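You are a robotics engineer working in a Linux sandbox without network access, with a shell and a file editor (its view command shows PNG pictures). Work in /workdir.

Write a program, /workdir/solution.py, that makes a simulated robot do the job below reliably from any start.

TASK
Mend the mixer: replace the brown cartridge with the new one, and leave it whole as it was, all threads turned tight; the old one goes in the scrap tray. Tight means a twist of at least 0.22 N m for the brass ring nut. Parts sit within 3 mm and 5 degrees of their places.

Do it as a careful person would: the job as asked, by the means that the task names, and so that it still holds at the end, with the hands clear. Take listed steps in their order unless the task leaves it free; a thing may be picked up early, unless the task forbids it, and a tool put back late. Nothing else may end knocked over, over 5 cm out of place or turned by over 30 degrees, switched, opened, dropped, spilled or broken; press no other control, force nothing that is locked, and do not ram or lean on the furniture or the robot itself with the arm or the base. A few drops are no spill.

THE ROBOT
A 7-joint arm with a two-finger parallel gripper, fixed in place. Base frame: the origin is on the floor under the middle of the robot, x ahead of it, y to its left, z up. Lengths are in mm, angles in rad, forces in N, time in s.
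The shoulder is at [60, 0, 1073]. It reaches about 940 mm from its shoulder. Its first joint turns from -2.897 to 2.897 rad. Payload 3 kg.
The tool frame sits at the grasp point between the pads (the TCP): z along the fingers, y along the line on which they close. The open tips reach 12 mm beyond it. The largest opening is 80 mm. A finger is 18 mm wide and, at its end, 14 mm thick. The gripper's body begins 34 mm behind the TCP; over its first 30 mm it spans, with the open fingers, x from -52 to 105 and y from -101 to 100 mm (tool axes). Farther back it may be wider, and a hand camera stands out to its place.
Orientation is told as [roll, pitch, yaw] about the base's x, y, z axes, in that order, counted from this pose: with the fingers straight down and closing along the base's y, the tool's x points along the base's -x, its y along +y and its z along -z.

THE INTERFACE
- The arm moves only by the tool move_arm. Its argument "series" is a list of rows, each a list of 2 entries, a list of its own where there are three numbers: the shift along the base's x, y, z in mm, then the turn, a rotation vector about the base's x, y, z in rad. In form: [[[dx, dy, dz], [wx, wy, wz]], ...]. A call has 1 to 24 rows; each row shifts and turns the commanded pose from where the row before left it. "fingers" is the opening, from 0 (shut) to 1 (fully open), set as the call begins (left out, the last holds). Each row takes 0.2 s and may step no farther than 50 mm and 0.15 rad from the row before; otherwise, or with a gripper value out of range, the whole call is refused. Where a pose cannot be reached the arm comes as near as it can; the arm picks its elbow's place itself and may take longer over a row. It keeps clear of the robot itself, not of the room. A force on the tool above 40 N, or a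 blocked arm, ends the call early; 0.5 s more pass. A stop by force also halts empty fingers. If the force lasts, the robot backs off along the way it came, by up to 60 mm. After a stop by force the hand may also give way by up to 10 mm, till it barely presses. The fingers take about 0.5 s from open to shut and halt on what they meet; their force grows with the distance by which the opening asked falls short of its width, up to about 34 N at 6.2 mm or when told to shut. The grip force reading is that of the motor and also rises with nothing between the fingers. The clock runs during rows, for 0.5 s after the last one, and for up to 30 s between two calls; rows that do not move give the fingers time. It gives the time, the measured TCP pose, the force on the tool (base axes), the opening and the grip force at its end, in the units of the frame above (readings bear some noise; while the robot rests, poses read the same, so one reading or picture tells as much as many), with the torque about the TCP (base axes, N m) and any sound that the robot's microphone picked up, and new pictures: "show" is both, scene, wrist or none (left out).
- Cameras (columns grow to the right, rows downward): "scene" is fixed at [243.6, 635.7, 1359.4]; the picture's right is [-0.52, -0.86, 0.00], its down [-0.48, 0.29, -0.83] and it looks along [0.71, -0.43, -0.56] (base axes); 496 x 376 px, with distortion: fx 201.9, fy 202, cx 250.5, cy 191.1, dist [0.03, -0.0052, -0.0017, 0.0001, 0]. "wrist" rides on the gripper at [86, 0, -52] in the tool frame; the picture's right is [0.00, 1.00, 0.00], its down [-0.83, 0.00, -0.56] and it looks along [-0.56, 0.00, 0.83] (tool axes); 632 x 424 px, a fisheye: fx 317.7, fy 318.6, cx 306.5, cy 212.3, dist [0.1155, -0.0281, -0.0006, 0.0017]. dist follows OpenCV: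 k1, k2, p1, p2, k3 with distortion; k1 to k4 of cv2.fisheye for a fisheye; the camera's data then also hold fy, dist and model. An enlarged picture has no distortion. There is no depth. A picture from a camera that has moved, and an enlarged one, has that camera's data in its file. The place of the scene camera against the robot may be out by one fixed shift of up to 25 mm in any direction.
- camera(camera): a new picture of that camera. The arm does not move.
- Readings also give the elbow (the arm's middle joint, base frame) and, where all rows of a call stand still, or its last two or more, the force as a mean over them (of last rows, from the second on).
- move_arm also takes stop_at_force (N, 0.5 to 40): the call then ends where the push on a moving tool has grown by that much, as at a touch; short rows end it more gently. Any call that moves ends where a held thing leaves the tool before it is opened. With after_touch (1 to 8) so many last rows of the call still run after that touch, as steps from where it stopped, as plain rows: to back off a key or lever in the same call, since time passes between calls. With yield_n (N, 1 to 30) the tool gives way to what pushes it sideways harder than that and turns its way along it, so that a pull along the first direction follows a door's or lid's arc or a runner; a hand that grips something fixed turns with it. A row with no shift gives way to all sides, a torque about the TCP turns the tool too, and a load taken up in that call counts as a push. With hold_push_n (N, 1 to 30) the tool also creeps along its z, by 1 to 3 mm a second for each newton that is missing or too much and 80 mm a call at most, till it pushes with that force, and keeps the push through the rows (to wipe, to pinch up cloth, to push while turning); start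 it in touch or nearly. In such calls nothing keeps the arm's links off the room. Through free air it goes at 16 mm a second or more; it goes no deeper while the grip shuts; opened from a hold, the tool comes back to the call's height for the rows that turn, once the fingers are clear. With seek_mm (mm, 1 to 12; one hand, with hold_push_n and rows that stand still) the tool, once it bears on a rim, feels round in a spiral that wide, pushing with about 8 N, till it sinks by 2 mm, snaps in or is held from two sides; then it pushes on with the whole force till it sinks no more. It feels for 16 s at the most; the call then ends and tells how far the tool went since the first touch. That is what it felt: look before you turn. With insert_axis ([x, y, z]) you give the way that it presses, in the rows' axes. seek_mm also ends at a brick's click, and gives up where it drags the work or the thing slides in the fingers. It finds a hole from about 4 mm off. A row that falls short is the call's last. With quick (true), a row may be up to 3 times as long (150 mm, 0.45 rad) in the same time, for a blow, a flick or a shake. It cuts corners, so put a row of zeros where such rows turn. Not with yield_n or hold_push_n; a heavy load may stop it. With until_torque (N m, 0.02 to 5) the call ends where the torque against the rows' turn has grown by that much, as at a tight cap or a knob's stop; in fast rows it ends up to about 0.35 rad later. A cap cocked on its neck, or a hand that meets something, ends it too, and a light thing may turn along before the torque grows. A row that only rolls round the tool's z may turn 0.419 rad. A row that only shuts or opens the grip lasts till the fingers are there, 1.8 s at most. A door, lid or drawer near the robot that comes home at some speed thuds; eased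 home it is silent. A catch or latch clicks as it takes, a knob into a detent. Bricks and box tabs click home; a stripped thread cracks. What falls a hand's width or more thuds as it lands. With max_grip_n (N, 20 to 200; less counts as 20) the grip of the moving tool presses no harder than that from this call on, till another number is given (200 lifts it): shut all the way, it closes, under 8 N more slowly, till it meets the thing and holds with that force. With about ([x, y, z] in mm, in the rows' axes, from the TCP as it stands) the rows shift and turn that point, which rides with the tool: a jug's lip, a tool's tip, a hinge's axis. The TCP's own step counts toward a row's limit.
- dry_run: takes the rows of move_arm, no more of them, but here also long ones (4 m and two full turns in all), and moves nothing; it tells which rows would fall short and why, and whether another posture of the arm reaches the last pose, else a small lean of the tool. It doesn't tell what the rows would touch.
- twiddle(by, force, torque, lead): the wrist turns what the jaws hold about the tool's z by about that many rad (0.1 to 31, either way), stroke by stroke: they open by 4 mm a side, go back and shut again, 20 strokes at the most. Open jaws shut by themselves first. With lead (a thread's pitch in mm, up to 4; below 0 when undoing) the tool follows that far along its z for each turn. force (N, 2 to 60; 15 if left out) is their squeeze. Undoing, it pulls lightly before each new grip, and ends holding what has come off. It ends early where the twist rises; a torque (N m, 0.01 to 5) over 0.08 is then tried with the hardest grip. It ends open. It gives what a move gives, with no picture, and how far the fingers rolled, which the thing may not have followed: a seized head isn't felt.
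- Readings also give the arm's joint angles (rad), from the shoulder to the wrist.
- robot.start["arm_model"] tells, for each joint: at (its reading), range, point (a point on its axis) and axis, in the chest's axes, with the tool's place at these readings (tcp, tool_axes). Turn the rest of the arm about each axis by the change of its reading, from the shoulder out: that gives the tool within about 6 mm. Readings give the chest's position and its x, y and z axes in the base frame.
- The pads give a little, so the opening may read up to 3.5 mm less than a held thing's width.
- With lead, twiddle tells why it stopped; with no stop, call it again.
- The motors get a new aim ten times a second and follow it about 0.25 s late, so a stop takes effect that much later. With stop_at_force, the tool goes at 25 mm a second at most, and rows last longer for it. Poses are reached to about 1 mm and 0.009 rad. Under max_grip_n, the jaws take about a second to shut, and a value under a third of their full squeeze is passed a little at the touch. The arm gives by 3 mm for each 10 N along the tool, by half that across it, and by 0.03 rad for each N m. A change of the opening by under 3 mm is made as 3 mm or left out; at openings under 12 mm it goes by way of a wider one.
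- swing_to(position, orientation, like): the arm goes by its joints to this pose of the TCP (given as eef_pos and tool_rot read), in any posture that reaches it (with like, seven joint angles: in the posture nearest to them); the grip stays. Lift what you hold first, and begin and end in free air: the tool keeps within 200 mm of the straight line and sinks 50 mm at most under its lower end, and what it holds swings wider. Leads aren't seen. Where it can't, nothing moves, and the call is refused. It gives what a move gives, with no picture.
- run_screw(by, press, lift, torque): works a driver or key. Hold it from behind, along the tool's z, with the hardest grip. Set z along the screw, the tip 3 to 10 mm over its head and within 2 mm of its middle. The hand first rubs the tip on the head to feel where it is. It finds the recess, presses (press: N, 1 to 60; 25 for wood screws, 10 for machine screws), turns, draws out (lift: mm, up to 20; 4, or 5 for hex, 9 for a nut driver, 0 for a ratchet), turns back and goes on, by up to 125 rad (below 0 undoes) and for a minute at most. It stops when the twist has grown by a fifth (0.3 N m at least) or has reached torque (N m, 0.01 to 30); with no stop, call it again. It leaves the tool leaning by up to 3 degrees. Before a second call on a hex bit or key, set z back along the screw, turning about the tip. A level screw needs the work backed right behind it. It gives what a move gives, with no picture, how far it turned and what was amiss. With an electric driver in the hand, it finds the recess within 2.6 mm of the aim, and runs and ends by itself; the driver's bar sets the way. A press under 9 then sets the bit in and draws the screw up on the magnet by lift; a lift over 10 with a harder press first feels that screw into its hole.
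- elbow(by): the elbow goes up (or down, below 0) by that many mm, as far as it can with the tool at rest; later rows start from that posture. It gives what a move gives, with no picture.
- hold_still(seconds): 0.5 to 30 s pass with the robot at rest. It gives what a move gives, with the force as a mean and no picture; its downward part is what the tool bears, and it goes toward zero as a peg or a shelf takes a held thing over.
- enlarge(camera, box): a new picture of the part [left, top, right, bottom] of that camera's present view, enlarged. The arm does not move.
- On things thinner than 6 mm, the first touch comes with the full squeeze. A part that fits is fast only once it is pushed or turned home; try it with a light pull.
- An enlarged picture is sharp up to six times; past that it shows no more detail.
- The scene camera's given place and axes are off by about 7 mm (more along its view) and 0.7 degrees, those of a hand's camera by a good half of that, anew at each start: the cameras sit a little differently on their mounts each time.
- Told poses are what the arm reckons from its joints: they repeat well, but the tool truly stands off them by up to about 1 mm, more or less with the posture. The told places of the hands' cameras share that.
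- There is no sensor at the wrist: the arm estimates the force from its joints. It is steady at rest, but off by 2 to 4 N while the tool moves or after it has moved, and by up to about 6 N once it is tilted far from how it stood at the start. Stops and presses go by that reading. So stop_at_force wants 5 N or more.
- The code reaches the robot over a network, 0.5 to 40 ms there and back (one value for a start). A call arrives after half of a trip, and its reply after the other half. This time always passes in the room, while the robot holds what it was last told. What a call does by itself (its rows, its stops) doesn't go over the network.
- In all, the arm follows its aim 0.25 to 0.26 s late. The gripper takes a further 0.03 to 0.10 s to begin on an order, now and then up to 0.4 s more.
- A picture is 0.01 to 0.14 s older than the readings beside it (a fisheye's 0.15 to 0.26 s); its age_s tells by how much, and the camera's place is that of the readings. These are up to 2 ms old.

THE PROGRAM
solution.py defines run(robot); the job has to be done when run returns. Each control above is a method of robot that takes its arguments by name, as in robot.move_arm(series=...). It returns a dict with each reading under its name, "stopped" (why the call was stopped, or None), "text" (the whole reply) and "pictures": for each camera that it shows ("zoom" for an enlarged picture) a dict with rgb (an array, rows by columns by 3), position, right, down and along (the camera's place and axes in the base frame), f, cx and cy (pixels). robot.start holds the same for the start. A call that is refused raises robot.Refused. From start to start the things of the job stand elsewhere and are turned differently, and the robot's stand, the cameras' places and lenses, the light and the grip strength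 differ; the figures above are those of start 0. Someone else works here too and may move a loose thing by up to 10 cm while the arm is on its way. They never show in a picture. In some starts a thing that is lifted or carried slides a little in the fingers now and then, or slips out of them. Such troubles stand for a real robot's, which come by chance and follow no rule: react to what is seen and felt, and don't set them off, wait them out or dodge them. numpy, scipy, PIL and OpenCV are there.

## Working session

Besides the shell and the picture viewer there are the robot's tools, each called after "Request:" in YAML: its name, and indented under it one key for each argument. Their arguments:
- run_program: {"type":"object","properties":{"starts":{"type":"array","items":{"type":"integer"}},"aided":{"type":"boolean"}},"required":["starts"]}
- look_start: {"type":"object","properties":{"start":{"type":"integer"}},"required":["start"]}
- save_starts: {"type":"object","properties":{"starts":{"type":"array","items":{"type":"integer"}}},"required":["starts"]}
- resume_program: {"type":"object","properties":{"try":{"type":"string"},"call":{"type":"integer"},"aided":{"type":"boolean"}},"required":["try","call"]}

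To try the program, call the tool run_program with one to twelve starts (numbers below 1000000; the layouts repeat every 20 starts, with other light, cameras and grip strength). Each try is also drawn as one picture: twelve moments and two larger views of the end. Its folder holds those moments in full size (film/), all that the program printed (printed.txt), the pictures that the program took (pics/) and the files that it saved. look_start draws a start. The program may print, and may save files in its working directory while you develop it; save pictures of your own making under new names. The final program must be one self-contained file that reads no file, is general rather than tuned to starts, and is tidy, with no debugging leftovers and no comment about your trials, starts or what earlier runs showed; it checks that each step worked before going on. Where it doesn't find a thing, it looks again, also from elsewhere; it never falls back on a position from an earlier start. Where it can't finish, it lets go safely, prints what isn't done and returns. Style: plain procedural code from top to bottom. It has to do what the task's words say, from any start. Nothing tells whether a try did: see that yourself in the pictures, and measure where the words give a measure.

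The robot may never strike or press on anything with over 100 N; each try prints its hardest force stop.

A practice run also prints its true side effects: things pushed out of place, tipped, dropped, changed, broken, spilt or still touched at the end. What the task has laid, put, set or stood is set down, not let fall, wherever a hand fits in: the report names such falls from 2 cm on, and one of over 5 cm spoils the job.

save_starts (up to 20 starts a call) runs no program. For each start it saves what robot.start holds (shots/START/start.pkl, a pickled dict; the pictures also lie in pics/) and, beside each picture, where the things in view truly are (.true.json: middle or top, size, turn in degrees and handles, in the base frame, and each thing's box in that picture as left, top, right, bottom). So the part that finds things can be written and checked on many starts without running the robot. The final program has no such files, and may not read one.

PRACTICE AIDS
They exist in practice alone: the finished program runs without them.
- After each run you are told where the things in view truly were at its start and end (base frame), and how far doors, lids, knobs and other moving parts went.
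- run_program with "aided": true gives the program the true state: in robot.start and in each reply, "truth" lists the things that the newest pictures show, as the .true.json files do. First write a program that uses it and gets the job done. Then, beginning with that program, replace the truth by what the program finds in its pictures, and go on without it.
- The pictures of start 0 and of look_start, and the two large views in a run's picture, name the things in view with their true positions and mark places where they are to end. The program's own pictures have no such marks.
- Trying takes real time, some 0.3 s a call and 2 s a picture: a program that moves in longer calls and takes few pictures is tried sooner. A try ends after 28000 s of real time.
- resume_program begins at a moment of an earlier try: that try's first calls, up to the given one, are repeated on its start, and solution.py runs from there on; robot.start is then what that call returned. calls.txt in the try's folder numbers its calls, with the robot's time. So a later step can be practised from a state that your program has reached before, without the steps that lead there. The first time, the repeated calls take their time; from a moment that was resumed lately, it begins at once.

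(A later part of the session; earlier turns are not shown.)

View /workdir/pics/m.png

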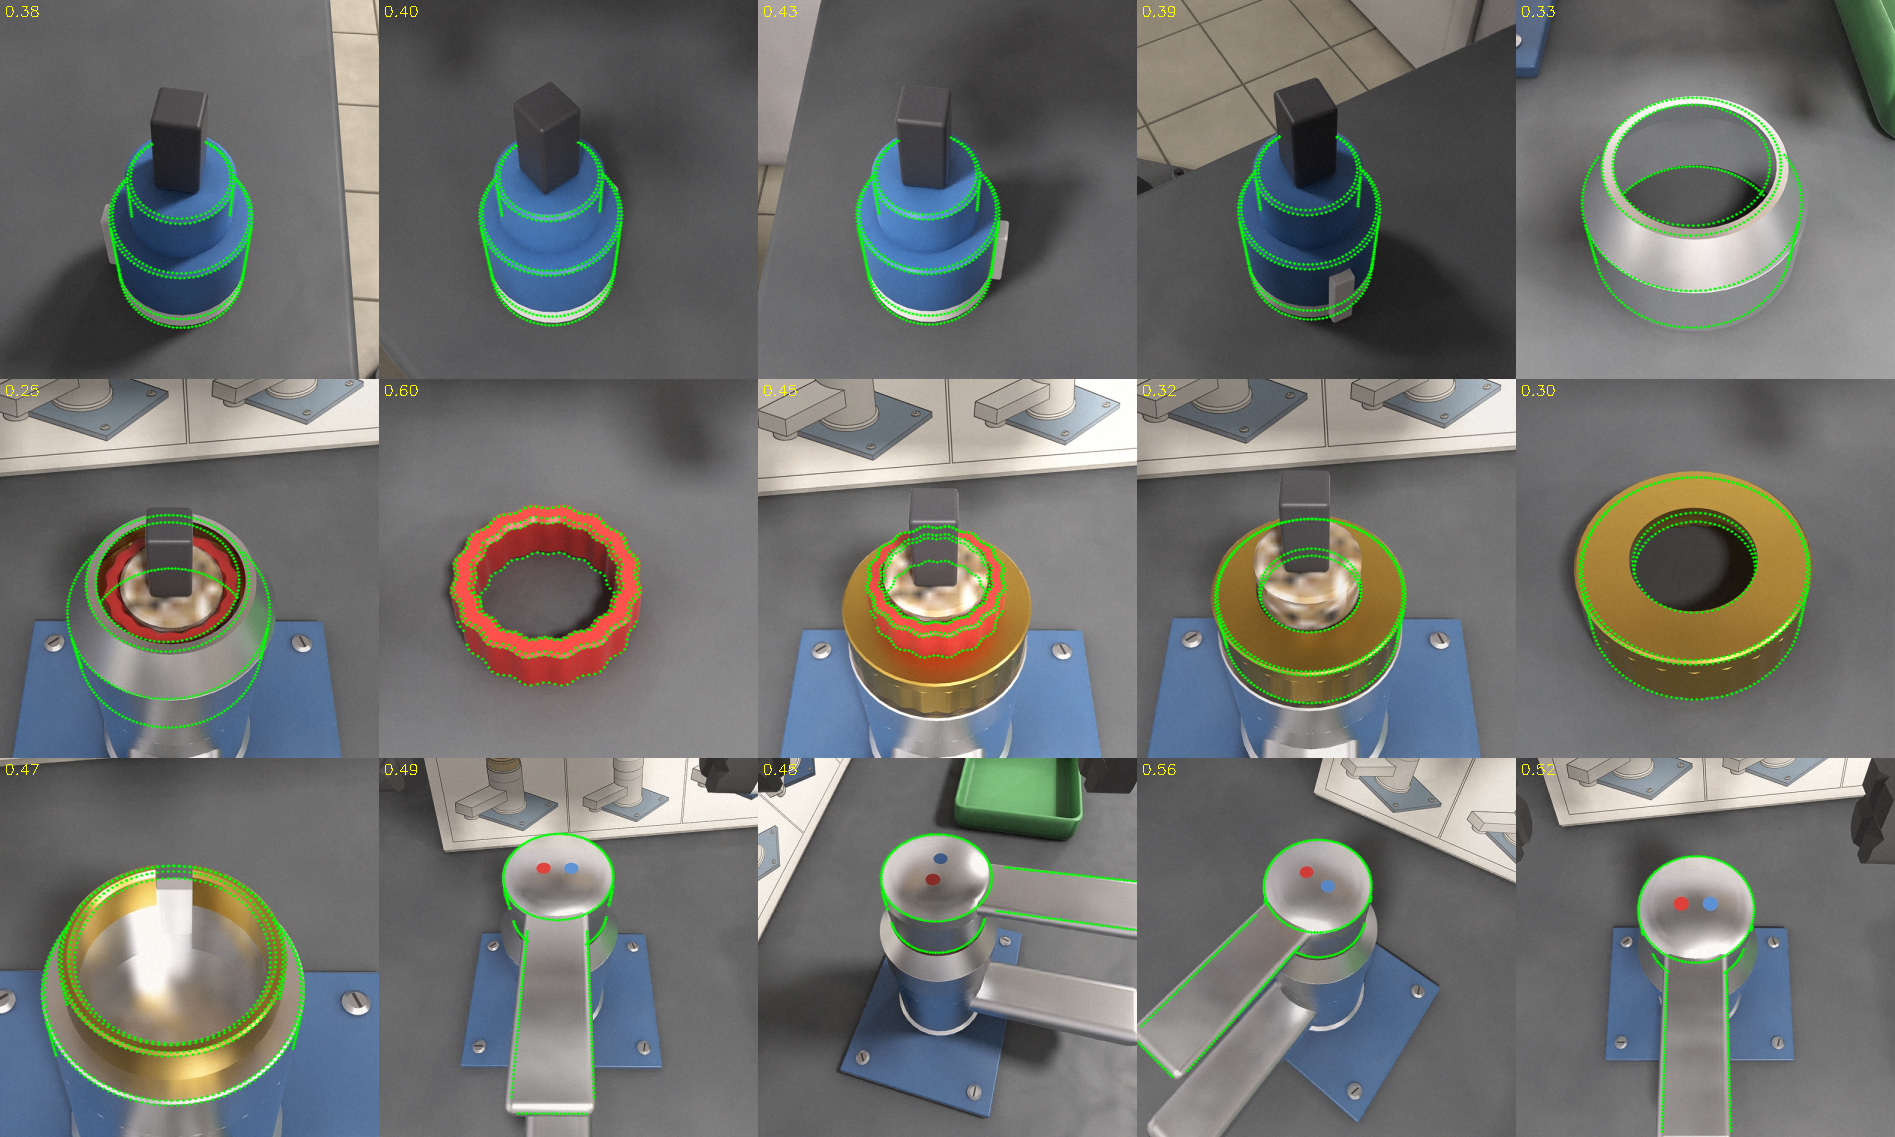

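```bash
cd /workdir && ls -la . dev src runs | head -120
```

```text
.:
total 40
drwxr-xr-x  8 agent agent 4096 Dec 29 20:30 .
drwxr-xr-x 22 root  root  4096 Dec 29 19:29 ..
drwxr-xr-x  2 agent agent 4096 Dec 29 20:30 dev
drwxr-xr-x  2 agent agent 4096 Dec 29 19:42 pics
drwxr-xr-x 22 agent agent 4096 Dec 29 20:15 runs
drwxr-xr-x 22 agent agent 4096 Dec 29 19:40 shots
-rw-r--r--  1 agent agent 4876 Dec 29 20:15 solution.py
drwxr-xr-x  2 agent agent 4096 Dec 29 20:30 src
drwxr-xr-x  3 agent agent 4096 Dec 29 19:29 start0

dev:
total 40
drwxr-xr-x 2 agent agent 4096 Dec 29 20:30 .
drwxr-xr-x 8 agent agent 4096 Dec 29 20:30 ..
-rw-r--r-- 1 agent agent 2428 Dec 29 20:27 ba0.py
-rw-r--r-- 1 agent agent 3790 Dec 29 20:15 base.py
-rw-r--r-- 1 agent agent 2566 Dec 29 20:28 meas.py
-rw-r--r-- 1 agent agent  639 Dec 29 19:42 mont.py
-rw-r--r-- 1 agent agent 1562 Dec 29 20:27 rz.py
-rw-r--r-- 1 agent agent  896 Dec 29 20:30 t1.py
-rw-r--r-- 1 agent agent 2414 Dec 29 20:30 tv.py

runs:
total 88
drwxr-xr-x 22 agent agent 4096 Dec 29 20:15 .
drwxr-xr-x  8 agent agent 4096 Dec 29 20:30 ..
drwxr-xr-x  3 agent agent 4096 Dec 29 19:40 002_start1
drwxr-xr-x  4 agent agent 4096 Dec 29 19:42 003_start10
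drwxr-xr-x  4 agent agent 4096 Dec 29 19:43 004_start10
drwxr-xr-x  4 agent agent 4096 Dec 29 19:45 005_start10
drwxr-xr-x  4 agent agent 4096 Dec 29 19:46 006_start10
drwxr-xr-x  4 agent agent 4096 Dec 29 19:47 007_start10
drwxr-xr-x  4 agent agent 4096 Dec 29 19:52 008_start10
drwxr-xr-x  4 agent agent 4096 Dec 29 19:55 009_start10
drwxr-xr-x  4 agent agent 4096 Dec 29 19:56 010_start10
drwxr-xr-x  4 agent agent 4096 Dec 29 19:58 011_start10
drwxr-xr-x  4 agent agent 4096 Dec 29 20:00 012_start10
drwxr-xr-x  4 agent agent 4096 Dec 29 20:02 013_start10
drwxr-xr-x  4 agent agent 4096 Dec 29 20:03 014_start10
drwxr-xr-x  4 agent agent 4096 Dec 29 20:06 015_start10
drwxr-xr-x  4 agent agent 4096 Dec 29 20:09 016_start10
drwxr-xr-x  4 agent agent 4096 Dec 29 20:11 017_start10
drwxr-xr-x  4 agent agent 4096 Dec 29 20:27 018_start10
drwxr-xr-x  4 agent agent 4096 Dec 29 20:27 018_start14
drwxr-xr-x  4 agent agent 4096 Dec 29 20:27 018_start16
drwxr-xr-x  4 agent agent 4096 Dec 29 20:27 018_start4

src:
total 20
drwxr-xr-x 2 agent agent 4096 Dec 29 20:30 .
drwxr-xr-x 8 agent agent 4096 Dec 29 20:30 ..
-rw-r--r-- 1 agent agent 2424 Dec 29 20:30 10_head.py
-rw-r--r-- 1 agent agent 7994 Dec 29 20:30 30_fit.py
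```

```bash
cd /workdir && cat src/10_head.py src/30_fit.py && cat dev/base.py
```

```text
"""Mend the mixer: take it apart, swap the cartridge, and put it together again.

Lengths are in mm and angles in rad. A pose is a 4 x 4 matrix. A part's frame lies in the
middle of its underside with z up and x towards the back of the mixer, so the cartridge's key
points along +x and the lever's handle along -x. A heading is the tool's yaw with the fingers
down; the hand camera then looks along it.
"""
import cv2
import numpy as np
from scipy import ndimage
from scipy.optimize import least_squares, minimize
from scipy.spatial.transform import Rotation

# profile: the turned outline as (radius, height); rims: its corners that show as edges;
# lobes: number and relative depth of the flutes; bars: straight edges; blocks: solid boxes;
# seat: height of the underside above the bench when fitted; grip: TCP above the underside.
PARTS = {
    "lever": dict(
        profile=[(0, 0), (20.0, 0), (20.6, 20.0), (20.2, 24.2), (12.0, 26.3), (0, 27.0)],
        rims=[1, 3], bars=[((-24, 10, 23.2), (-73, 10, 29.0)), ((-24, -10, 23.2), (-73, -10, 29.0)),
                           ((-76.5, -8, 30.0), (-76.5, 8, 30.0))],
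        blocks=[((-50, -9.5, 19), (-15, 9.5, 23.5)), ((-75, -9.5, 24), (-50, 9.5, 26.5))],
        seat=108, grip=20, width=40.5, height=31, radius=21),
    "dome": dict(
        profile=[(24.0, 0), (26.0, 0), (26.0, 19.0), (19.7, 31.0), (17.3, 31.0), (24.0, 18.0)],
        rims=[0, 1, 2, 3, 4], seat=74, grip=19, width=51.3, height=31, radius=26),
    "ring": dict(
        profile=[(12.8, 0), (16.6, 0), (16.6, 9.5), (16.1, 10), (13.5, 10), (12.8, 9.3)],
        rims=[0, 1, 2, 3, 4, 5], lobes=(16, 0.025),
        seat=92, grip=14, width=32.7, height=10, radius=17),
    "nut": dict(
        profile=[(20.8, 0), (23.5, 0), (23.5, 15.3), (22.9, 16), (12.6, 16), (12.6, 13), (20.8, 13)],
        rims=[1, 2, 3, 4, 5], seat=76, grip=15, width=47.3, height=16, radius=24),
    "cartridge": dict(
        profile=[(0, 0), (17.5, 0), (17.5, 6.0), (17.5, 30.2), (16.7, 31), (12.0, 31), (12.0, 45.2),
                 (11.2, 46), (0, 46)],
        rims=[1, 2, 3, 4, 6, 7], blocks=[((-4.6, -4.6, 46), (4.6, 4.6, 67.6))],
        seat=58, grip=60, width=9.9, height=68, radius=18),
    "body": dict(
        profile=[(17.8, 58), (25, 58), (25, 73.4), (24.4, 74), (20.5, 74), (20.5, 83.5), (20.0, 84),
                 (18.7, 84), (17.8, 83)],
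        rims=[2, 3, 5, 6, 7, 8], seat=0, height=84, radius=25),
}
# ---------------------------------------------------------------- geometry

def pose(position, yaw=0.0, pitch=0.0, roll=0.0):
    result = np.eye(4)
    result[:3, :3] = Rotation.from_euler("xyz", [roll, pitch, yaw]).as_matrix()
    result[:3, 3] = position
    return result


def carry_points(frame, points):
    return np.asarray(points, float) @ frame[:3, :3].T + frame[:3, 3]


def project(picture, points):
    """Pixels of base-frame points in a picture, and their depth along its view."""
    frame = picture["frame"]
    local = (np.asarray(points, float) - frame[:3, 3]) @ frame[:3, :3]
    depth = local[..., 2]
    if picture.get("model") == "fisheye":
        across = np.hypot(local[..., 0], local[..., 1]) + 1e-9
        angle = np.arctan2(across, depth)
        bent = angle * np.polyval([*picture["dist"][::-1], 1], angle ** 2)
        flat = local[..., :2] * (bent / across)[..., None]
    else:
        flat = local[..., :2] / np.maximum(depth, 1)[..., None]
    focal = [picture["f"], picture.get("fy", picture["f"])]
    return flat * focal + [picture["cx"], picture["cy"]], depth


def sample(image, pixels, outside=0.0):
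    """The image's values at an array of pixels with two leading axes."""
    return cv2.remap(image, pixels.astype(np.float32), None, cv2.INTER_LINEAR,
                     borderMode=cv2.BORDER_CONSTANT, borderValue=(outside,) * 4)


# ---------------------------------------------------------------- fitting a part's edges

def is_hidden(part, points, eye):
    """Which points of a part the part itself hides from the eye (both in its frame)."""
    solid = np.zeros((1000, 400), np.uint8)
    cv2.fillPoly(solid, [np.round(np.array(part["profile"]) * 10 + [0, 20]).astype(np.int32)], 1)
    solid = cv2.erode(solid, np.ones((3, 3), np.uint8))
    rays = eye - points
    rays /= np.linalg.norm(rays, axis=1)[:, None]
    path = points[:, None] + rays[:, None] * np.r_[0.3, 0.6, np.arange(1, 80)][:, None]
    count, depth = part.get("lobes", (0, 0))
    radius = np.hypot(path[..., 0], path[..., 1])
    radius /= 1 - depth * np.cos(count * np.arctan2(path[..., 1], path[..., 0]))
    inside = sample(solid, np.stack([radius * 10, path[..., 2] * 10 + 20], -1)) > 0
    for low, high in part.get("blocks", []):
        inside |= np.all((path > low) & (path < high), axis=-1)
    return inside.any(axis=1)


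def visible_edges(part, eye):
    """Points on the edges that the eye sees of a part, and a point a step along from each."""
    count, depth = part.get("lobes", (0, 0))
    curves = []
    for radius, height in np.array(part["profile"])[part["rims"]]:
        angles = np.linspace(0, 2 * np.pi, int(radius * 6), endpoint=False) + [[0], [0.01]]
        radii = radius * (1 - depth * np.cos(count * angles))
        curves.append(np.stack([radii * np.cos(angles), radii * np.sin(angles), 0 * angles + height], -1))
    bars = list(part.get("bars", []))
    for (r0, z0), (r1, z1) in zip(part["profile"], part["profile"][1:]):
        if z1 - z0 > 3 and abs(r1 - r0) < 1 and np.hypot(*eye[:2]) > r0 + 5 and not count:
            for side in (-1, 1):
                angle = np.arctan2(eye[1], eye[0]) + side * np.arccos(r0 / np.hypot(*eye[:2]))
                c, s = np.cos(angle), np.sin(angle)
                bars.append(((r0 * c, r0 * s, z0 + 1), (r1 * c, r1 * s, z1 - 1)))
    for start, end in np.array(bars, float).reshape(-1, 2, 3):
        steps = np.linspace(0, 1, int(np.linalg.norm(end - start)) + 1) + [[0], [0.01]]
        curves.append(start + steps[..., None] * (end - start))
    edges = np.concatenate(curves, axis=1)
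    return edges[:, ~is_hidden(part, edges[0], eye)]


def edge_lines(picture):
    """The picture's edges as thin lines; each pixel holds twice its edge's angle as a vector."""
    image = cv2.GaussianBlur(np.sqrt(picture["rgb"].astype(np.float32)), (0, 0), 1.2)
    dx, dy = cv2.Sobel(image, -1, 1, 0), cv2.Sobel(image, -1, 0, 1)
    xx, xy, yy = (dx * dx).sum(2), (dx * dy).sum(2), (dy * dy).sum(2)
    angle = 0.5 * np.arctan2(2 * xy, xx - yy)
    strength = np.sqrt(np.hypot(xx - yy, 2 * xy))
    strength /= np.median(strength) + 0.05
    scaled = np.minimum(strength, 300) * 100
    thin = cv2.Canny((scaled * np.cos(angle)).astype(np.int16), (scaled * np.sin(angle)).astype(np.int16),
                     200, 350, L2gradient=True) > 0
    weight = thin * strength / (strength + 3)
    return np.stack([weight * np.cos(2 * angle), weight * np.sin(2 * angle)], -1).astype(np.float32)


def edge_match(picture, field, edges, poses):
    """For each pose, how well the edges fall on like-directed lines of the picture (0 to 1)."""
    pixels = project(picture, np.einsum("nij,aej->anei", poses[:, :3, :3], edges) + poses[:, None, :3, 3])[0]
    du, dv = np.moveaxis(pixels[1] - pixels[0], -1, 0)
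    found = sample(field, pixels[0])
    agreement = (found[..., 0] * (dv * dv - du * du) - found[..., 1] * 2 * du * dv) / (du * du + dv * dv + 1e-12)
    return np.clip(agreement, -0.2, 1.1).mean(axis=1)


def fit_part(picture, part, guess, search, spread):
    """The pose near the guess at which the part's edges match the picture best, and the match.

    A change of pose is a shift along the guess's x, y, z and a turn about them. `search` lists
    the changes to begin from; `spread` tells how freely each of the six may vary, 0 for not.
    """
    spread = np.array(spread, float)
    free = spread > 0
    unit = np.array([1, 1, 1, 0.04, 0.04, 0.04])
    middle = pose([0, 0, part["height"] / 2])
    lines = edge_lines(picture)
    pixels_per_mm = picture["f"] / project(picture, guess[:3, 3])[1]

    def field_for(blur):
        sigma = max(blur * pixels_per_mm, 1.0)
        return cv2.GaussianBlur(lines, (0, 0), sigma) * sigma * 2.5

    def poses_for(changes):
        moves = np.tile(np.eye(4), (len(changes), 1, 1))
        moves[:, :3, :3] = Rotation.from_rotvec(changes[:, 3:]).as_matrix()
        moves[:, :3, 3] = changes[:, :3]
        return guess @ middle @ moves @ np.linalg.inv(middle)

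    def edges_for(change):
        return visible_edges(part, (np.linalg.inv(poses_for(change[None])[0]) @ picture["frame"])[:3, 3])

    def climb(change, field, edges, blur):
        def loss(x):
            changes = np.tile(change, (1 + 2 * len(x), 1))
            steps = np.vstack([0 * x, 0.2 * np.eye(len(x)), -0.2 * np.eye(len(x))])
            changes[:, free] += (x + steps) * unit[free] * blur
            value = (0.002 * ((changes[:, free] / spread[free]) ** 2).sum(1)
                     - edge_match(picture, field, edges, poses_for(changes)))
            return 10 * value[0], 10 * (value[1:1 + len(x)] - value[1 + len(x):]) / 0.4
        best = minimize(loss, np.zeros(free.sum()), jac=True, method="BFGS", options=dict(maxiter=25, gtol=0.01))
        change = change.copy()
        change[free] += best.x * unit[free] * blur
        return change, -best.fun / 10

    search = np.array(search, float)
    field, edges = field_for(0.8), edges_for(np.zeros(6))[:, ::3]
    matches = np.concatenate([edge_match(picture, field, edges, poses_for(batch))
                              for batch in np.array_split(search, len(search) // 2000 + 1)])
    starts = []
    for change in search[np.argsort(-matches)[:400]]:
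        if len(starts) < 8 and all(np.linalg.norm((change - other) / unit) > 2.2 for other in starts):
            starts.append(change)
    for blur, keep in ((0.5, 5), (0.25, 3), (0.13, 1)):
        field = field_for(blur)
        climbed = sorted((climb(change, field, edges_for(change), blur) for change in starts), key=lambda c: -c[1])
        starts = [change for change, _ in climbed[:keep]]
    best = poses_for(np.array(starts))
    return best[0], edge_match(picture, field_for(0.2), edges_for(starts[0]), best)[0]


def grid(x=(0,), y=(0,), z=(0,), roll=(0,), pitch=(0,), yaw=(0,)):
    return np.stack(np.meshgrid(x, y, z, roll, pitch, yaw), -1).reshape(-1, 6)


def span(reach, step):
    return np.arange(-reach, reach + step / 2, step)


import numpy as np, cv2, pickle
from scipy.spatial.transform import Rotation as Rot
R0=np.diag([-1.,1,-1])
S={}
def keep(r):
    if 'eef_pos' in r: S['r']=r
    return r
def pos(): return np.array(S['r']['eef_pos'],float)
def rot(): return Rot.from_euler('xyz',S['r']['tool_rot']).as_matrix()@R0
def down(yaw,pitch=0.): return Rot.from_euler('xyz',[0,pitch,yaw]).as_matrix()@R0
def brief(tag,r):
    print(tag,'t',r['time'],'p',r['eef_pos'],'rot',r['tool_rot'],'F',r['force'],'T',r['torque'],'o',r['opening'],r['gripper_force'],'stop',r['stopped'] and r['stopped'][:70],'q7',r['joint angles'][-1])
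    extra=[l for l in r['text'].split('\n') if not l.startswith(('joints allow','stopped in')) and l.split(':')[0] not in('time','eef_pos','tool_rot','force','torque','opening','gripper_force','joint angles','elbow','chest position','chest axes')]
    if extra: print('     ',extra)
def goto(robot,p,R=None,step=45,**kw):
    d=np.array(p,float)-pos()
    w=np.zeros(3) if R is None else Rot.from_matrix(R@rot().T).as_rotvec()
    n=int(max(1,np.ceil(np.linalg.norm(d)/step),np.ceil(np.linalg.norm(w)/.14)))
    rows=[[list(d/n),list(w/n)]]*n
    while rows:
        k={a:b for a,b in kw.items() if a!='show' or len(rows)<=24}
        r=keep(robot.move_arm(series=rows[:24],**k)); rows=rows[24:]
        if r['stopped']: break
    return r
def mv(robot,rows,tag='',**kw):
    r=keep(robot.move_arm(series=[[list(map(float,a)),list(map(float,b))] for a,b in rows],**kw)); brief(tag,r); return r
Z=[0,0,0]
def truth(r):
    t=r.get('truth'); 
    if isinstance(t,dict): t=t.get('things',t)
    return {x['name']:x for x in t}
def campose():
    R=rot(); p=pos()
    return p+R@np.array([86,0,-52.]), R@np.array([0,1,0.]), R@np.array([-.83,0,-.56]), R@np.array([-.56,0,.83])
def wpix(robot,P):
    c=dict(f=317.7,fy=318.6,cx=306.5,cy=212.3,dist=[0.1155,-0.0281,-0.0006,0.0017])
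    o,a,b,l=campose(); d=np.array(P,float)-o
    x,y,z=d@a,d@b,d@l; r=np.hypot(x,y); th=np.arctan2(r,z); k=c['dist']
    td=th*(1+k[0]*th**2+k[1]*th**4+k[2]*th**6+k[3]*th**8)
    return c['cx']+c['f']*td*x/max(r,1e-9), c['cy']+c['fy']*td*y/max(r,1e-9), np.linalg.norm(d)
def zoom(robot,P,half,name=None):
    u,v,d=wpix(robot,P); h=max(20,half/d*320)
    box=[int(max(0,u-h)),int(max(0,v-h)),int(min(632,u+h)),int(min(424,v+h))]
    r=robot.enlarge(camera='wrist',box=box); z=r['pictures']['zoom']
    if name: 
        cv2.imwrite(name+'.png',z['rgb'][::-1,::-1,::-1]); pickle.dump({**z,'tcp':pos(),'R':rot(),'truth':r.get('truth')},open(name+'.pkl','wb'))
    return z
def show(r):
    for t in r['truth']:
        if 'centre' in t and t['name'] not in('tap leaflet','scrap tray'): print('      ',t['name'],t['centre'],t['size'],t['yaw'],t['tilt'],t['foot_top_z'],{k:v for k,v in t.items() if k not in('name','centre','size','yaw','tilt','foot_top_z','box')})
def show(r,*names):
    for t in r['truth']:
        if 'centre' in t and t['name'] not in('tap leaflet','scrap tray') and (not names or any(n in t['name'] for n in names)): print('      ',t['name'],t['centre'],t['yaw'],t['tilt'],t['foot_top_z'])
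def peek(robot,*names): show(robot.camera(camera='wrist'),*names)
def init_cmd(): S['cp']=pos(); S['cR']=rot()
def go(robot,p,R,still=2,**kw):
    d=np.array(p,float)-S['cp']; w=Rot.from_matrix(R@S['cR'].T).as_rotvec()
    n=int(max(1,np.ceil(np.linalg.norm(d)/45),np.ceil(np.linalg.norm(w)/.14)))
    rows=[[list(d/n),list(w/n)]]*n+[[Z,Z]]*still
    while rows:
        k={a:b for a,b in kw.items() if a!='show' or len(rows)<=24}
        r=keep(robot.move_arm(series=rows[:24],**k)); rows=rows[24:]
        if r['stopped']: print('STOP',r['stopped'])
    S['cp']=np.array(p,float); S['cR']=R
    return r
def err(): return np.round(pos()-S['cp'],2), np.round(Rot.from_matrix(rot()@S['cR'].T).as_rotvec(),4)
```

```bash
cd /workdir && cat dev/tv.py dev/t1.py dev/ba0.py dev/mont.py; cat solution.py | tail -80; nproc; free -g
```

```text
import pickle,time,sys
exec(open('/workdir/src/10_head.py').read()); exec(open('/workdir/src/30_fit.py').read())
def load(f,d):
    p=pickle.load(open(f,'rb')); F=np.eye(4); F[:3,:3]=np.array([p['right'],p['down'],p['along']]).T; F[:3,3]=p['position']
    D=np.eye(4); D[:3,:3]=Rotation.from_rotvec(d[3:]).as_matrix(); D[:3,3]=d[:3]
    p['frame']=F@D; return p
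def draw(p,part,T,scale=1.0,label=''):
    im=cv2.resize(p['rgb'],None,fx=scale,fy=scale,interpolation=cv2.INTER_CUBIC if scale>=1 else cv2.INTER_AREA).copy()
    e=visible_edges(part,(np.linalg.inv(T)@p['frame'])[:3,3])[0]
    for q in project(p,carry_points(T,e))[0]: cv2.circle(im,tuple(np.round(((q+.5)*scale-.5)*8).astype(int)),6,(0,255,0),-1,cv2.LINE_AA,3)
    im=np.ascontiguousarray(im[::-1,::-1,::-1]); cv2.putText(im,label,(4,16),0,.5,(0,255,255),1); return im
def mont(ims,n,f='/workdir/pics/m.png'):
    h=max(i.shape[0] for i in ims); w=max(i.shape[1] for i in ims); M=np.zeros((h*((len(ims)+n-1)//n),w*n,3),np.uint8)
    for k,i in enumerate(ims): M[k//n*h:k//n*h+i.shape[0],k%n*w:k%n*w+i.shape[1]]=i
    cv2.imwrite(f,M)
def desc(T): return np.round(T[:3,3],2),np.round(np.degrees(Rotation.from_matrix(T[:3,:3]).as_euler('xyz')),1)
def tune(name,data,fixed=(),rounds=2):
    """data: list of (picture, pose). Adjust each rim's r,z to the pictures."""
    part=PARTS[name]; prof=np.array(part['profile'],float)
    F=[]
    for p,T in data:
        s=max(1,0.12*p['f']/project(p,T[:3,3])[1]); F.append(cv2.GaussianBlur(edge_lines(p),(0,0),s)*s*2.5)
    for k in part['rims']:
        one=dict(part,rims=[k],bars=[],profile=[tuple(a) for a in prof]); sc=0
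        drs=span(.5,.05); dzs=span(.8,.05)
        for (p,T),f in zip(data,F):
            e=visible_edges(one,(np.linalg.inv(T)@p['frame'])[:3,3]); e=e[:,abs(e[0,:,2]-prof[k,1])+abs(e[1,:,2]-prof[k,1])<1e-6]
            if e.shape[1]<5: continue
            P=np.array([T@np.array([[1+a/prof[k,0],0,0,0],[0,1+a/prof[k,0],0,0],[0,0,1,b],[0,0,0,1]]) for a in drs for b in dzs])
            sc=sc+edge_match(p,f,e,P).reshape(len(drs),len(dzs))/len(data)
        if np.ndim(sc)==0: print(name,k,'unseen'); continue
        i,j=np.unravel_index(sc.argmax(),sc.shape); j0=len(dzs)//2
        print(name,k,prof[k],'->',np.round(prof[k]+[drs[i],dzs[j]],2),sc.max().round(2),' z fixed:',(prof[k,0]+drs[sc[:,j0].argmax()]).round(2),sc[:,j0].max().round(2),' now',sc[len(drs)//2,j0].round(2))
exec(open('dev/tv.py').read())
d=np.load('runs/018_start10/d.npy')
C=[('cartridge',f'004_start10/cart{i}',(472,125,740),-.1) for i in range(4)]+[('dome','007_start10/dome',(521,-261,740),0),('dome','006_start10/stem',(627,-150,814),0),('ring','007_start10/ringdown',(507,-50,740),0),('ring','007_start10/ring',(627,-150,832),0),('nut','007_start10/nut',(627,-150,816),0),('nut','011_start10/nutdown',(631,59,740),0),('body','012_start10/bore',(627,-150,740),0)]+[('lever',f'018_start10/cal{i}',(627,-150,848),0) for i in (1,2,4,6)]
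ims=[];D={}
for n,f,P,y in C:
    p=load(f'runs/{f}.pkl',d); t=time.time()
    T,s=fit_part(p,PARTS[n],pose(P,y),grid(span(10,1),span(10,1)),[20,20,0,0,0,1 if n in('ring','lever') else 0])
    print(n,f,*desc(T),round(s,2),round(time.time()-t,1)); ims.append(draw(p,PARTS[n],T,.6,f'{s:.2f}')); D.setdefault(n,[]).append((p,T))
mont(ims,5)
for n in D: tune(n,D[n])
import pickle,cv2,numpy as np
from scipy.spatial.transform import Rotation as Rot
from scipy.optimize import least_squares
from scipy import ndimage as ndi
def cam(p,d=np.zeros(6)):
    R=np.array([p['right'],p['down'],p['along']]).T
    return np.array(p['position'])+R@d[:3], R@Rot.from_rotvec(d[3:]).as_matrix()
def proj(p,P,d=np.zeros(6)):
    o,R=cam(p,d); q=(np.atleast_2d(P)-o)@R
    return np.c_[p['cx']+p['f']*q[:,0]/q[:,2],p['cy']+p['f']*q[:,1]/q[:,2]],q[:,2]
def feats(p,pts,d):
    im=cv2.GaussianBlur(p['rgb'].astype(np.float32),(0,0),1); s=im.sum(2)+30
    red=(im[...,0]-im[...,1])/s; blue=(im[...,2]-im[...,0])/s
    uv,z=proj(p,pts,d); out=[]
    for k,(u,zz) in enumerate(zip(uv,z)):
        if k==0: m=red>0.15
        elif k==1: m=blue>0.12
        else:
            b=blue>0.1; m=ndi.binary_fill_holes(b)&~b
        n,lab,st,c=cv2.connectedComponentsWithStats(m.astype(np.uint8))
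        sc=p['f']/zz; best=None
        for j in range(1,n):
            dia=max(st[j,2],st[j,3])/sc; dist=np.linalg.norm(c[j]-u)/sc
            if 4<dia<10 and dist<9 and st[j,4]>0.65*st[j,2]*st[j,3] and (best is None or dist<best[0]): best=(dist,c[j],dia)
        if best: out.append((k,best[1],best[2]))
    return out
if __name__=='__main__':
  for s,M,y in ((10,(627,-150),0),(14,(514,231),45),(16,(691,337),45),(4,(549,408),45)):
    P=[pickle.load(open(f'runs/018_start{s}/cal{i}.pkl','rb')) for i in range(11)]
    Rm=Rot.from_euler('z',y,degrees=True).as_matrix()
    loc=np.array([[0,5.5,139],[0,-5.5,139],[32,42,5],[32,-42,5],[-32,42,5],[-32,-42,5.]])
    pts=loc@Rm.T+[*M,740]; d=np.zeros(6)
    for it in range(2):
        obs=[(i,k,uv,dia) for i,p in enumerate(P) for k,uv,dia in feats(p,pts,d)]
        def res(x):
            Q=x[6:].reshape(-1,3); r=[]
            for i,k,uv,_ in obs:
                u,z=proj(P[i],Q[k],x[:6]); r+=list((u[0]-uv)*z[0]/P[i]['f'])
            return np.array(r)
        o=least_squares(res,np.r_[d,pts.ravel()],loss='soft_l1',f_scale=.3); d=o.x[:6]; pts=o.x[6:].reshape(-1,3)
    print(s,len(obs),'d',np.round(d[:3],2),np.round(np.degrees(d[3:]),2),'rms',np.std(o.fun).round(3),'dia',np.round([np.median([a[3] for a in obs if a[1]==k]) for k in range(6)],2))
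    print(np.round((pts-[*M,740])@Rm,2).tolist())
    r=o.fun.reshape(-1,2)
    print([np.round(np.mean([a for a,b in zip(r,obs) if b[0]==i],0),2).tolist() for i in range(11)])
    np.save(f'runs/018_start{s}/d.npy',d)
import sys
from PIL import Image, ImageDraw
# usage: mont.py out ncols scale files... (file[:r] rotates by 180)
out,n,sc=sys.argv[1],int(sys.argv[2]),float(sys.argv[3])
ims=[]
for f in sys.argv[4:]:
    r=f.endswith(':r'); f=f[:-2] if r else f
    a=Image.open(f).convert('RGB')
    if r: a=a.rotate(180)
    a=a.resize((int(a.width*sc),int(a.height*sc)),Image.LANCZOS)
    ImageDraw.Draw(a).text((3,3),'/'.join(f.split('/')[-3::2]),fill=(255,255,0)); ims.append(a)
w=max(a.width for a in ims);h=max(a.height for a in ims)
M=Image.new('RGB',(w*n,h*((len(ims)+n-1)//n)))
for k,a in enumerate(ims): M.paste(a,(w*(k%n),h*(k//n)))
M.save(out)
from scipy.spatial.transform import Rotation as Rot
R0=np.diag([-1.,1,-1])
S={}
def keep(r):
    if 'eef_pos' in r: S['r']=r
    return r
def pos(): return np.array(S['r']['eef_pos'],float)
def rot(): return Rot.from_euler('xyz',S['r']['tool_rot']).as_matrix()@R0
def down(yaw,pitch=0.): return Rot.from_euler('xyz',[0,pitch,yaw]).as_matrix()@R0
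def brief(tag,r):
    print(tag,'t',r['time'],'p',r['eef_pos'],'rot',r['tool_rot'],'F',r['force'],'T',r['torque'],'o',r['opening'],r['gripper_force'],'stop',r['stopped'] and r['stopped'][:70],'q7',r['joint angles'][-1])
    extra=[l for l in r['text'].split('\n') if not l.startswith(('joints allow','stopped in')) and l.split(':')[0] not in('time','eef_pos','tool_rot','force','torque','opening','gripper_force','joint angles','elbow','chest position','chest axes')]
    if extra: print('     ',extra)
def goto(robot,p,R=None,step=45,**kw):
    d=np.array(p,float)-pos()
    w=np.zeros(3) if R is None else Rot.from_matrix(R@rot().T).as_rotvec()
    n=int(max(1,np.ceil(np.linalg.norm(d)/step),np.ceil(np.linalg.norm(w)/.14)))
    rows=[[list(d/n),list(w/n)]]*n
    while rows:
        k={a:b for a,b in kw.items() if a!='show' or len(rows)<=24}
        r=keep(robot.move_arm(series=rows[:24],**k)); rows=rows[24:]
        if r['stopped']: break
    return r
def mv(robot,rows,tag='',**kw):
    r=keep(robot.move_arm(series=[[list(map(float,a)),list(map(float,b))] for a,b in rows],**kw)); brief(tag,r); return r
Z=[0,0,0]
def truth(r):
    t=r.get('truth'); 
    if isinstance(t,dict): t=t.get('things',t)
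    return {x['name']:x for x in t}
def campose():
    R=rot(); p=pos()
    return p+R@np.array([86,0,-52.]), R@np.array([0,1,0.]), R@np.array([-.83,0,-.56]), R@np.array([-.56,0,.83])
def wpix(robot,P):
    c=dict(f=317.7,fy=318.6,cx=306.5,cy=212.3,dist=[0.1155,-0.0281,-0.0006,0.0017])
    o,a,b,l=campose(); d=np.array(P,float)-o
    x,y,z=d@a,d@b,d@l; r=np.hypot(x,y); th=np.arctan2(r,z); k=c['dist']
    td=th*(1+k[0]*th**2+k[1]*th**4+k[2]*th**6+k[3]*th**8)
    return c['cx']+c['f']*td*x/max(r,1e-9), c['cy']+c['fy']*td*y/max(r,1e-9), np.linalg.norm(d)
def zoom(robot,P,half,name=None):
    u,v,d=wpix(robot,P); h=max(20,half/d*320)
    box=[int(max(0,u-h)),int(max(0,v-h)),int(min(632,u+h)),int(min(424,v+h))]
    r=robot.enlarge(camera='wrist',box=box); z=r['pictures']['zoom']
    if name: 
        cv2.imwrite(name+'.png',z['rgb'][::-1,::-1,::-1]); pickle.dump({**z,'tcp':pos(),'R':rot(),'truth':r.get('truth')},open(name+'.pkl','wb'))
    return z
def show(r):
    for t in r['truth']:
        if 'centre' in t and t['name'] not in('tap leaflet','scrap tray'): print('      ',t['name'],t['centre'],t['size'],t['yaw'],t['tilt'],t['foot_top_z'],{k:v for k,v in t.items() if k not in('name','centre','size','yaw','tilt','foot_top_z','box')})
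def show(r,*names):
    for t in r['truth']:
        if 'centre' in t and t['name'] not in('tap leaflet','scrap tray') and (not names or any(n in t['name'] for n in names)): print('      ',t['name'],t['centre'],t['yaw'],t['tilt'],t['foot_top_z'])
def peek(robot,*names): show(robot.camera(camera='wrist'),*names)
def init_cmd(): S['cp']=pos(); S['cR']=rot()
def go(robot,p,R,still=2,**kw):
    d=np.array(p,float)-S['cp']; w=Rot.from_matrix(R@S['cR'].T).as_rotvec()
    n=int(max(1,np.ceil(np.linalg.norm(d)/45),np.ceil(np.linalg.norm(w)/.14)))
    rows=[[list(d/n),list(w/n)]]*n+[[Z,Z]]*still
    while rows:
        k={a:b for a,b in kw.items() if a!='show' or len(rows)<=24}
        r=keep(robot.move_arm(series=rows[:24],**k)); rows=rows[24:]
        if r['stopped']: print('STOP',r['stopped'])
    S['cp']=np.array(p,float); S['cR']=R
    return r
def err(): return np.round(pos()-S['cp'],2), np.round(Rot.from_matrix(rot()@S['cR'].T).as_rotvec(),4)
def run(robot):
    keep(robot.start); init_cmd()
    T=truth(robot.start); M=np.array(T['chrome dome']['centre']); M[2]=0; y=np.radians(T['chrome dome']['yaw']+90)
    b=np.array([np.cos(y),np.sin(y),0]); l=np.array([-b[1],b[0],0])
    for i,(f,s) in enumerate([(-130,0),(-130,200),(-130,-200)]):
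        r=go(robot,M+f*b+s*l+[0,0,1040],down(y,0.25),show='wrist'); pickle.dump({**r['pictures']['wrist'],'tcp':pos(),'R':rot(),'truth':r['truth']},open(f'survey{i}.pkl','wb'))
    V=[(0,0,0,0,1000),(0,0,0,0,925),(-1.3,0,0,0,925),(-.65,0,0,0,960),(.65,0,0,0,960),(1.3,0,0,0,925),(0,.35,0,50,925),(0,-.3,0,-40,925),(0,0,.35,0,925),(0,0,-.35,0,925),(0,0,0,0,925)]
    for i,(dy,pi,ro,f,z) in enumerate(V):
        R=Rot.from_euler('xyz',[ro,pi,y+dy]).as_matrix()@R0
        r=go(robot,M+[0,0,z]+(f*b if pi<0 else 0*b),R); print(i,*err(),r['joint angles'])
        zoom(robot,M+[0,0,815],85,f'cal{i}')
    for k in range(3):
        r=go(robot,M+[0,0,915+5*k],down(y),still=0); print('a',*err())
        for j in range(3):
            r=go(robot,S['cp'],S['cR'],still=1); print('  ',*err())
2
               total        used        free      shared  buff/cache   available
Mem:               3           0           3           0           0           3
Swap:              0           0           0
```

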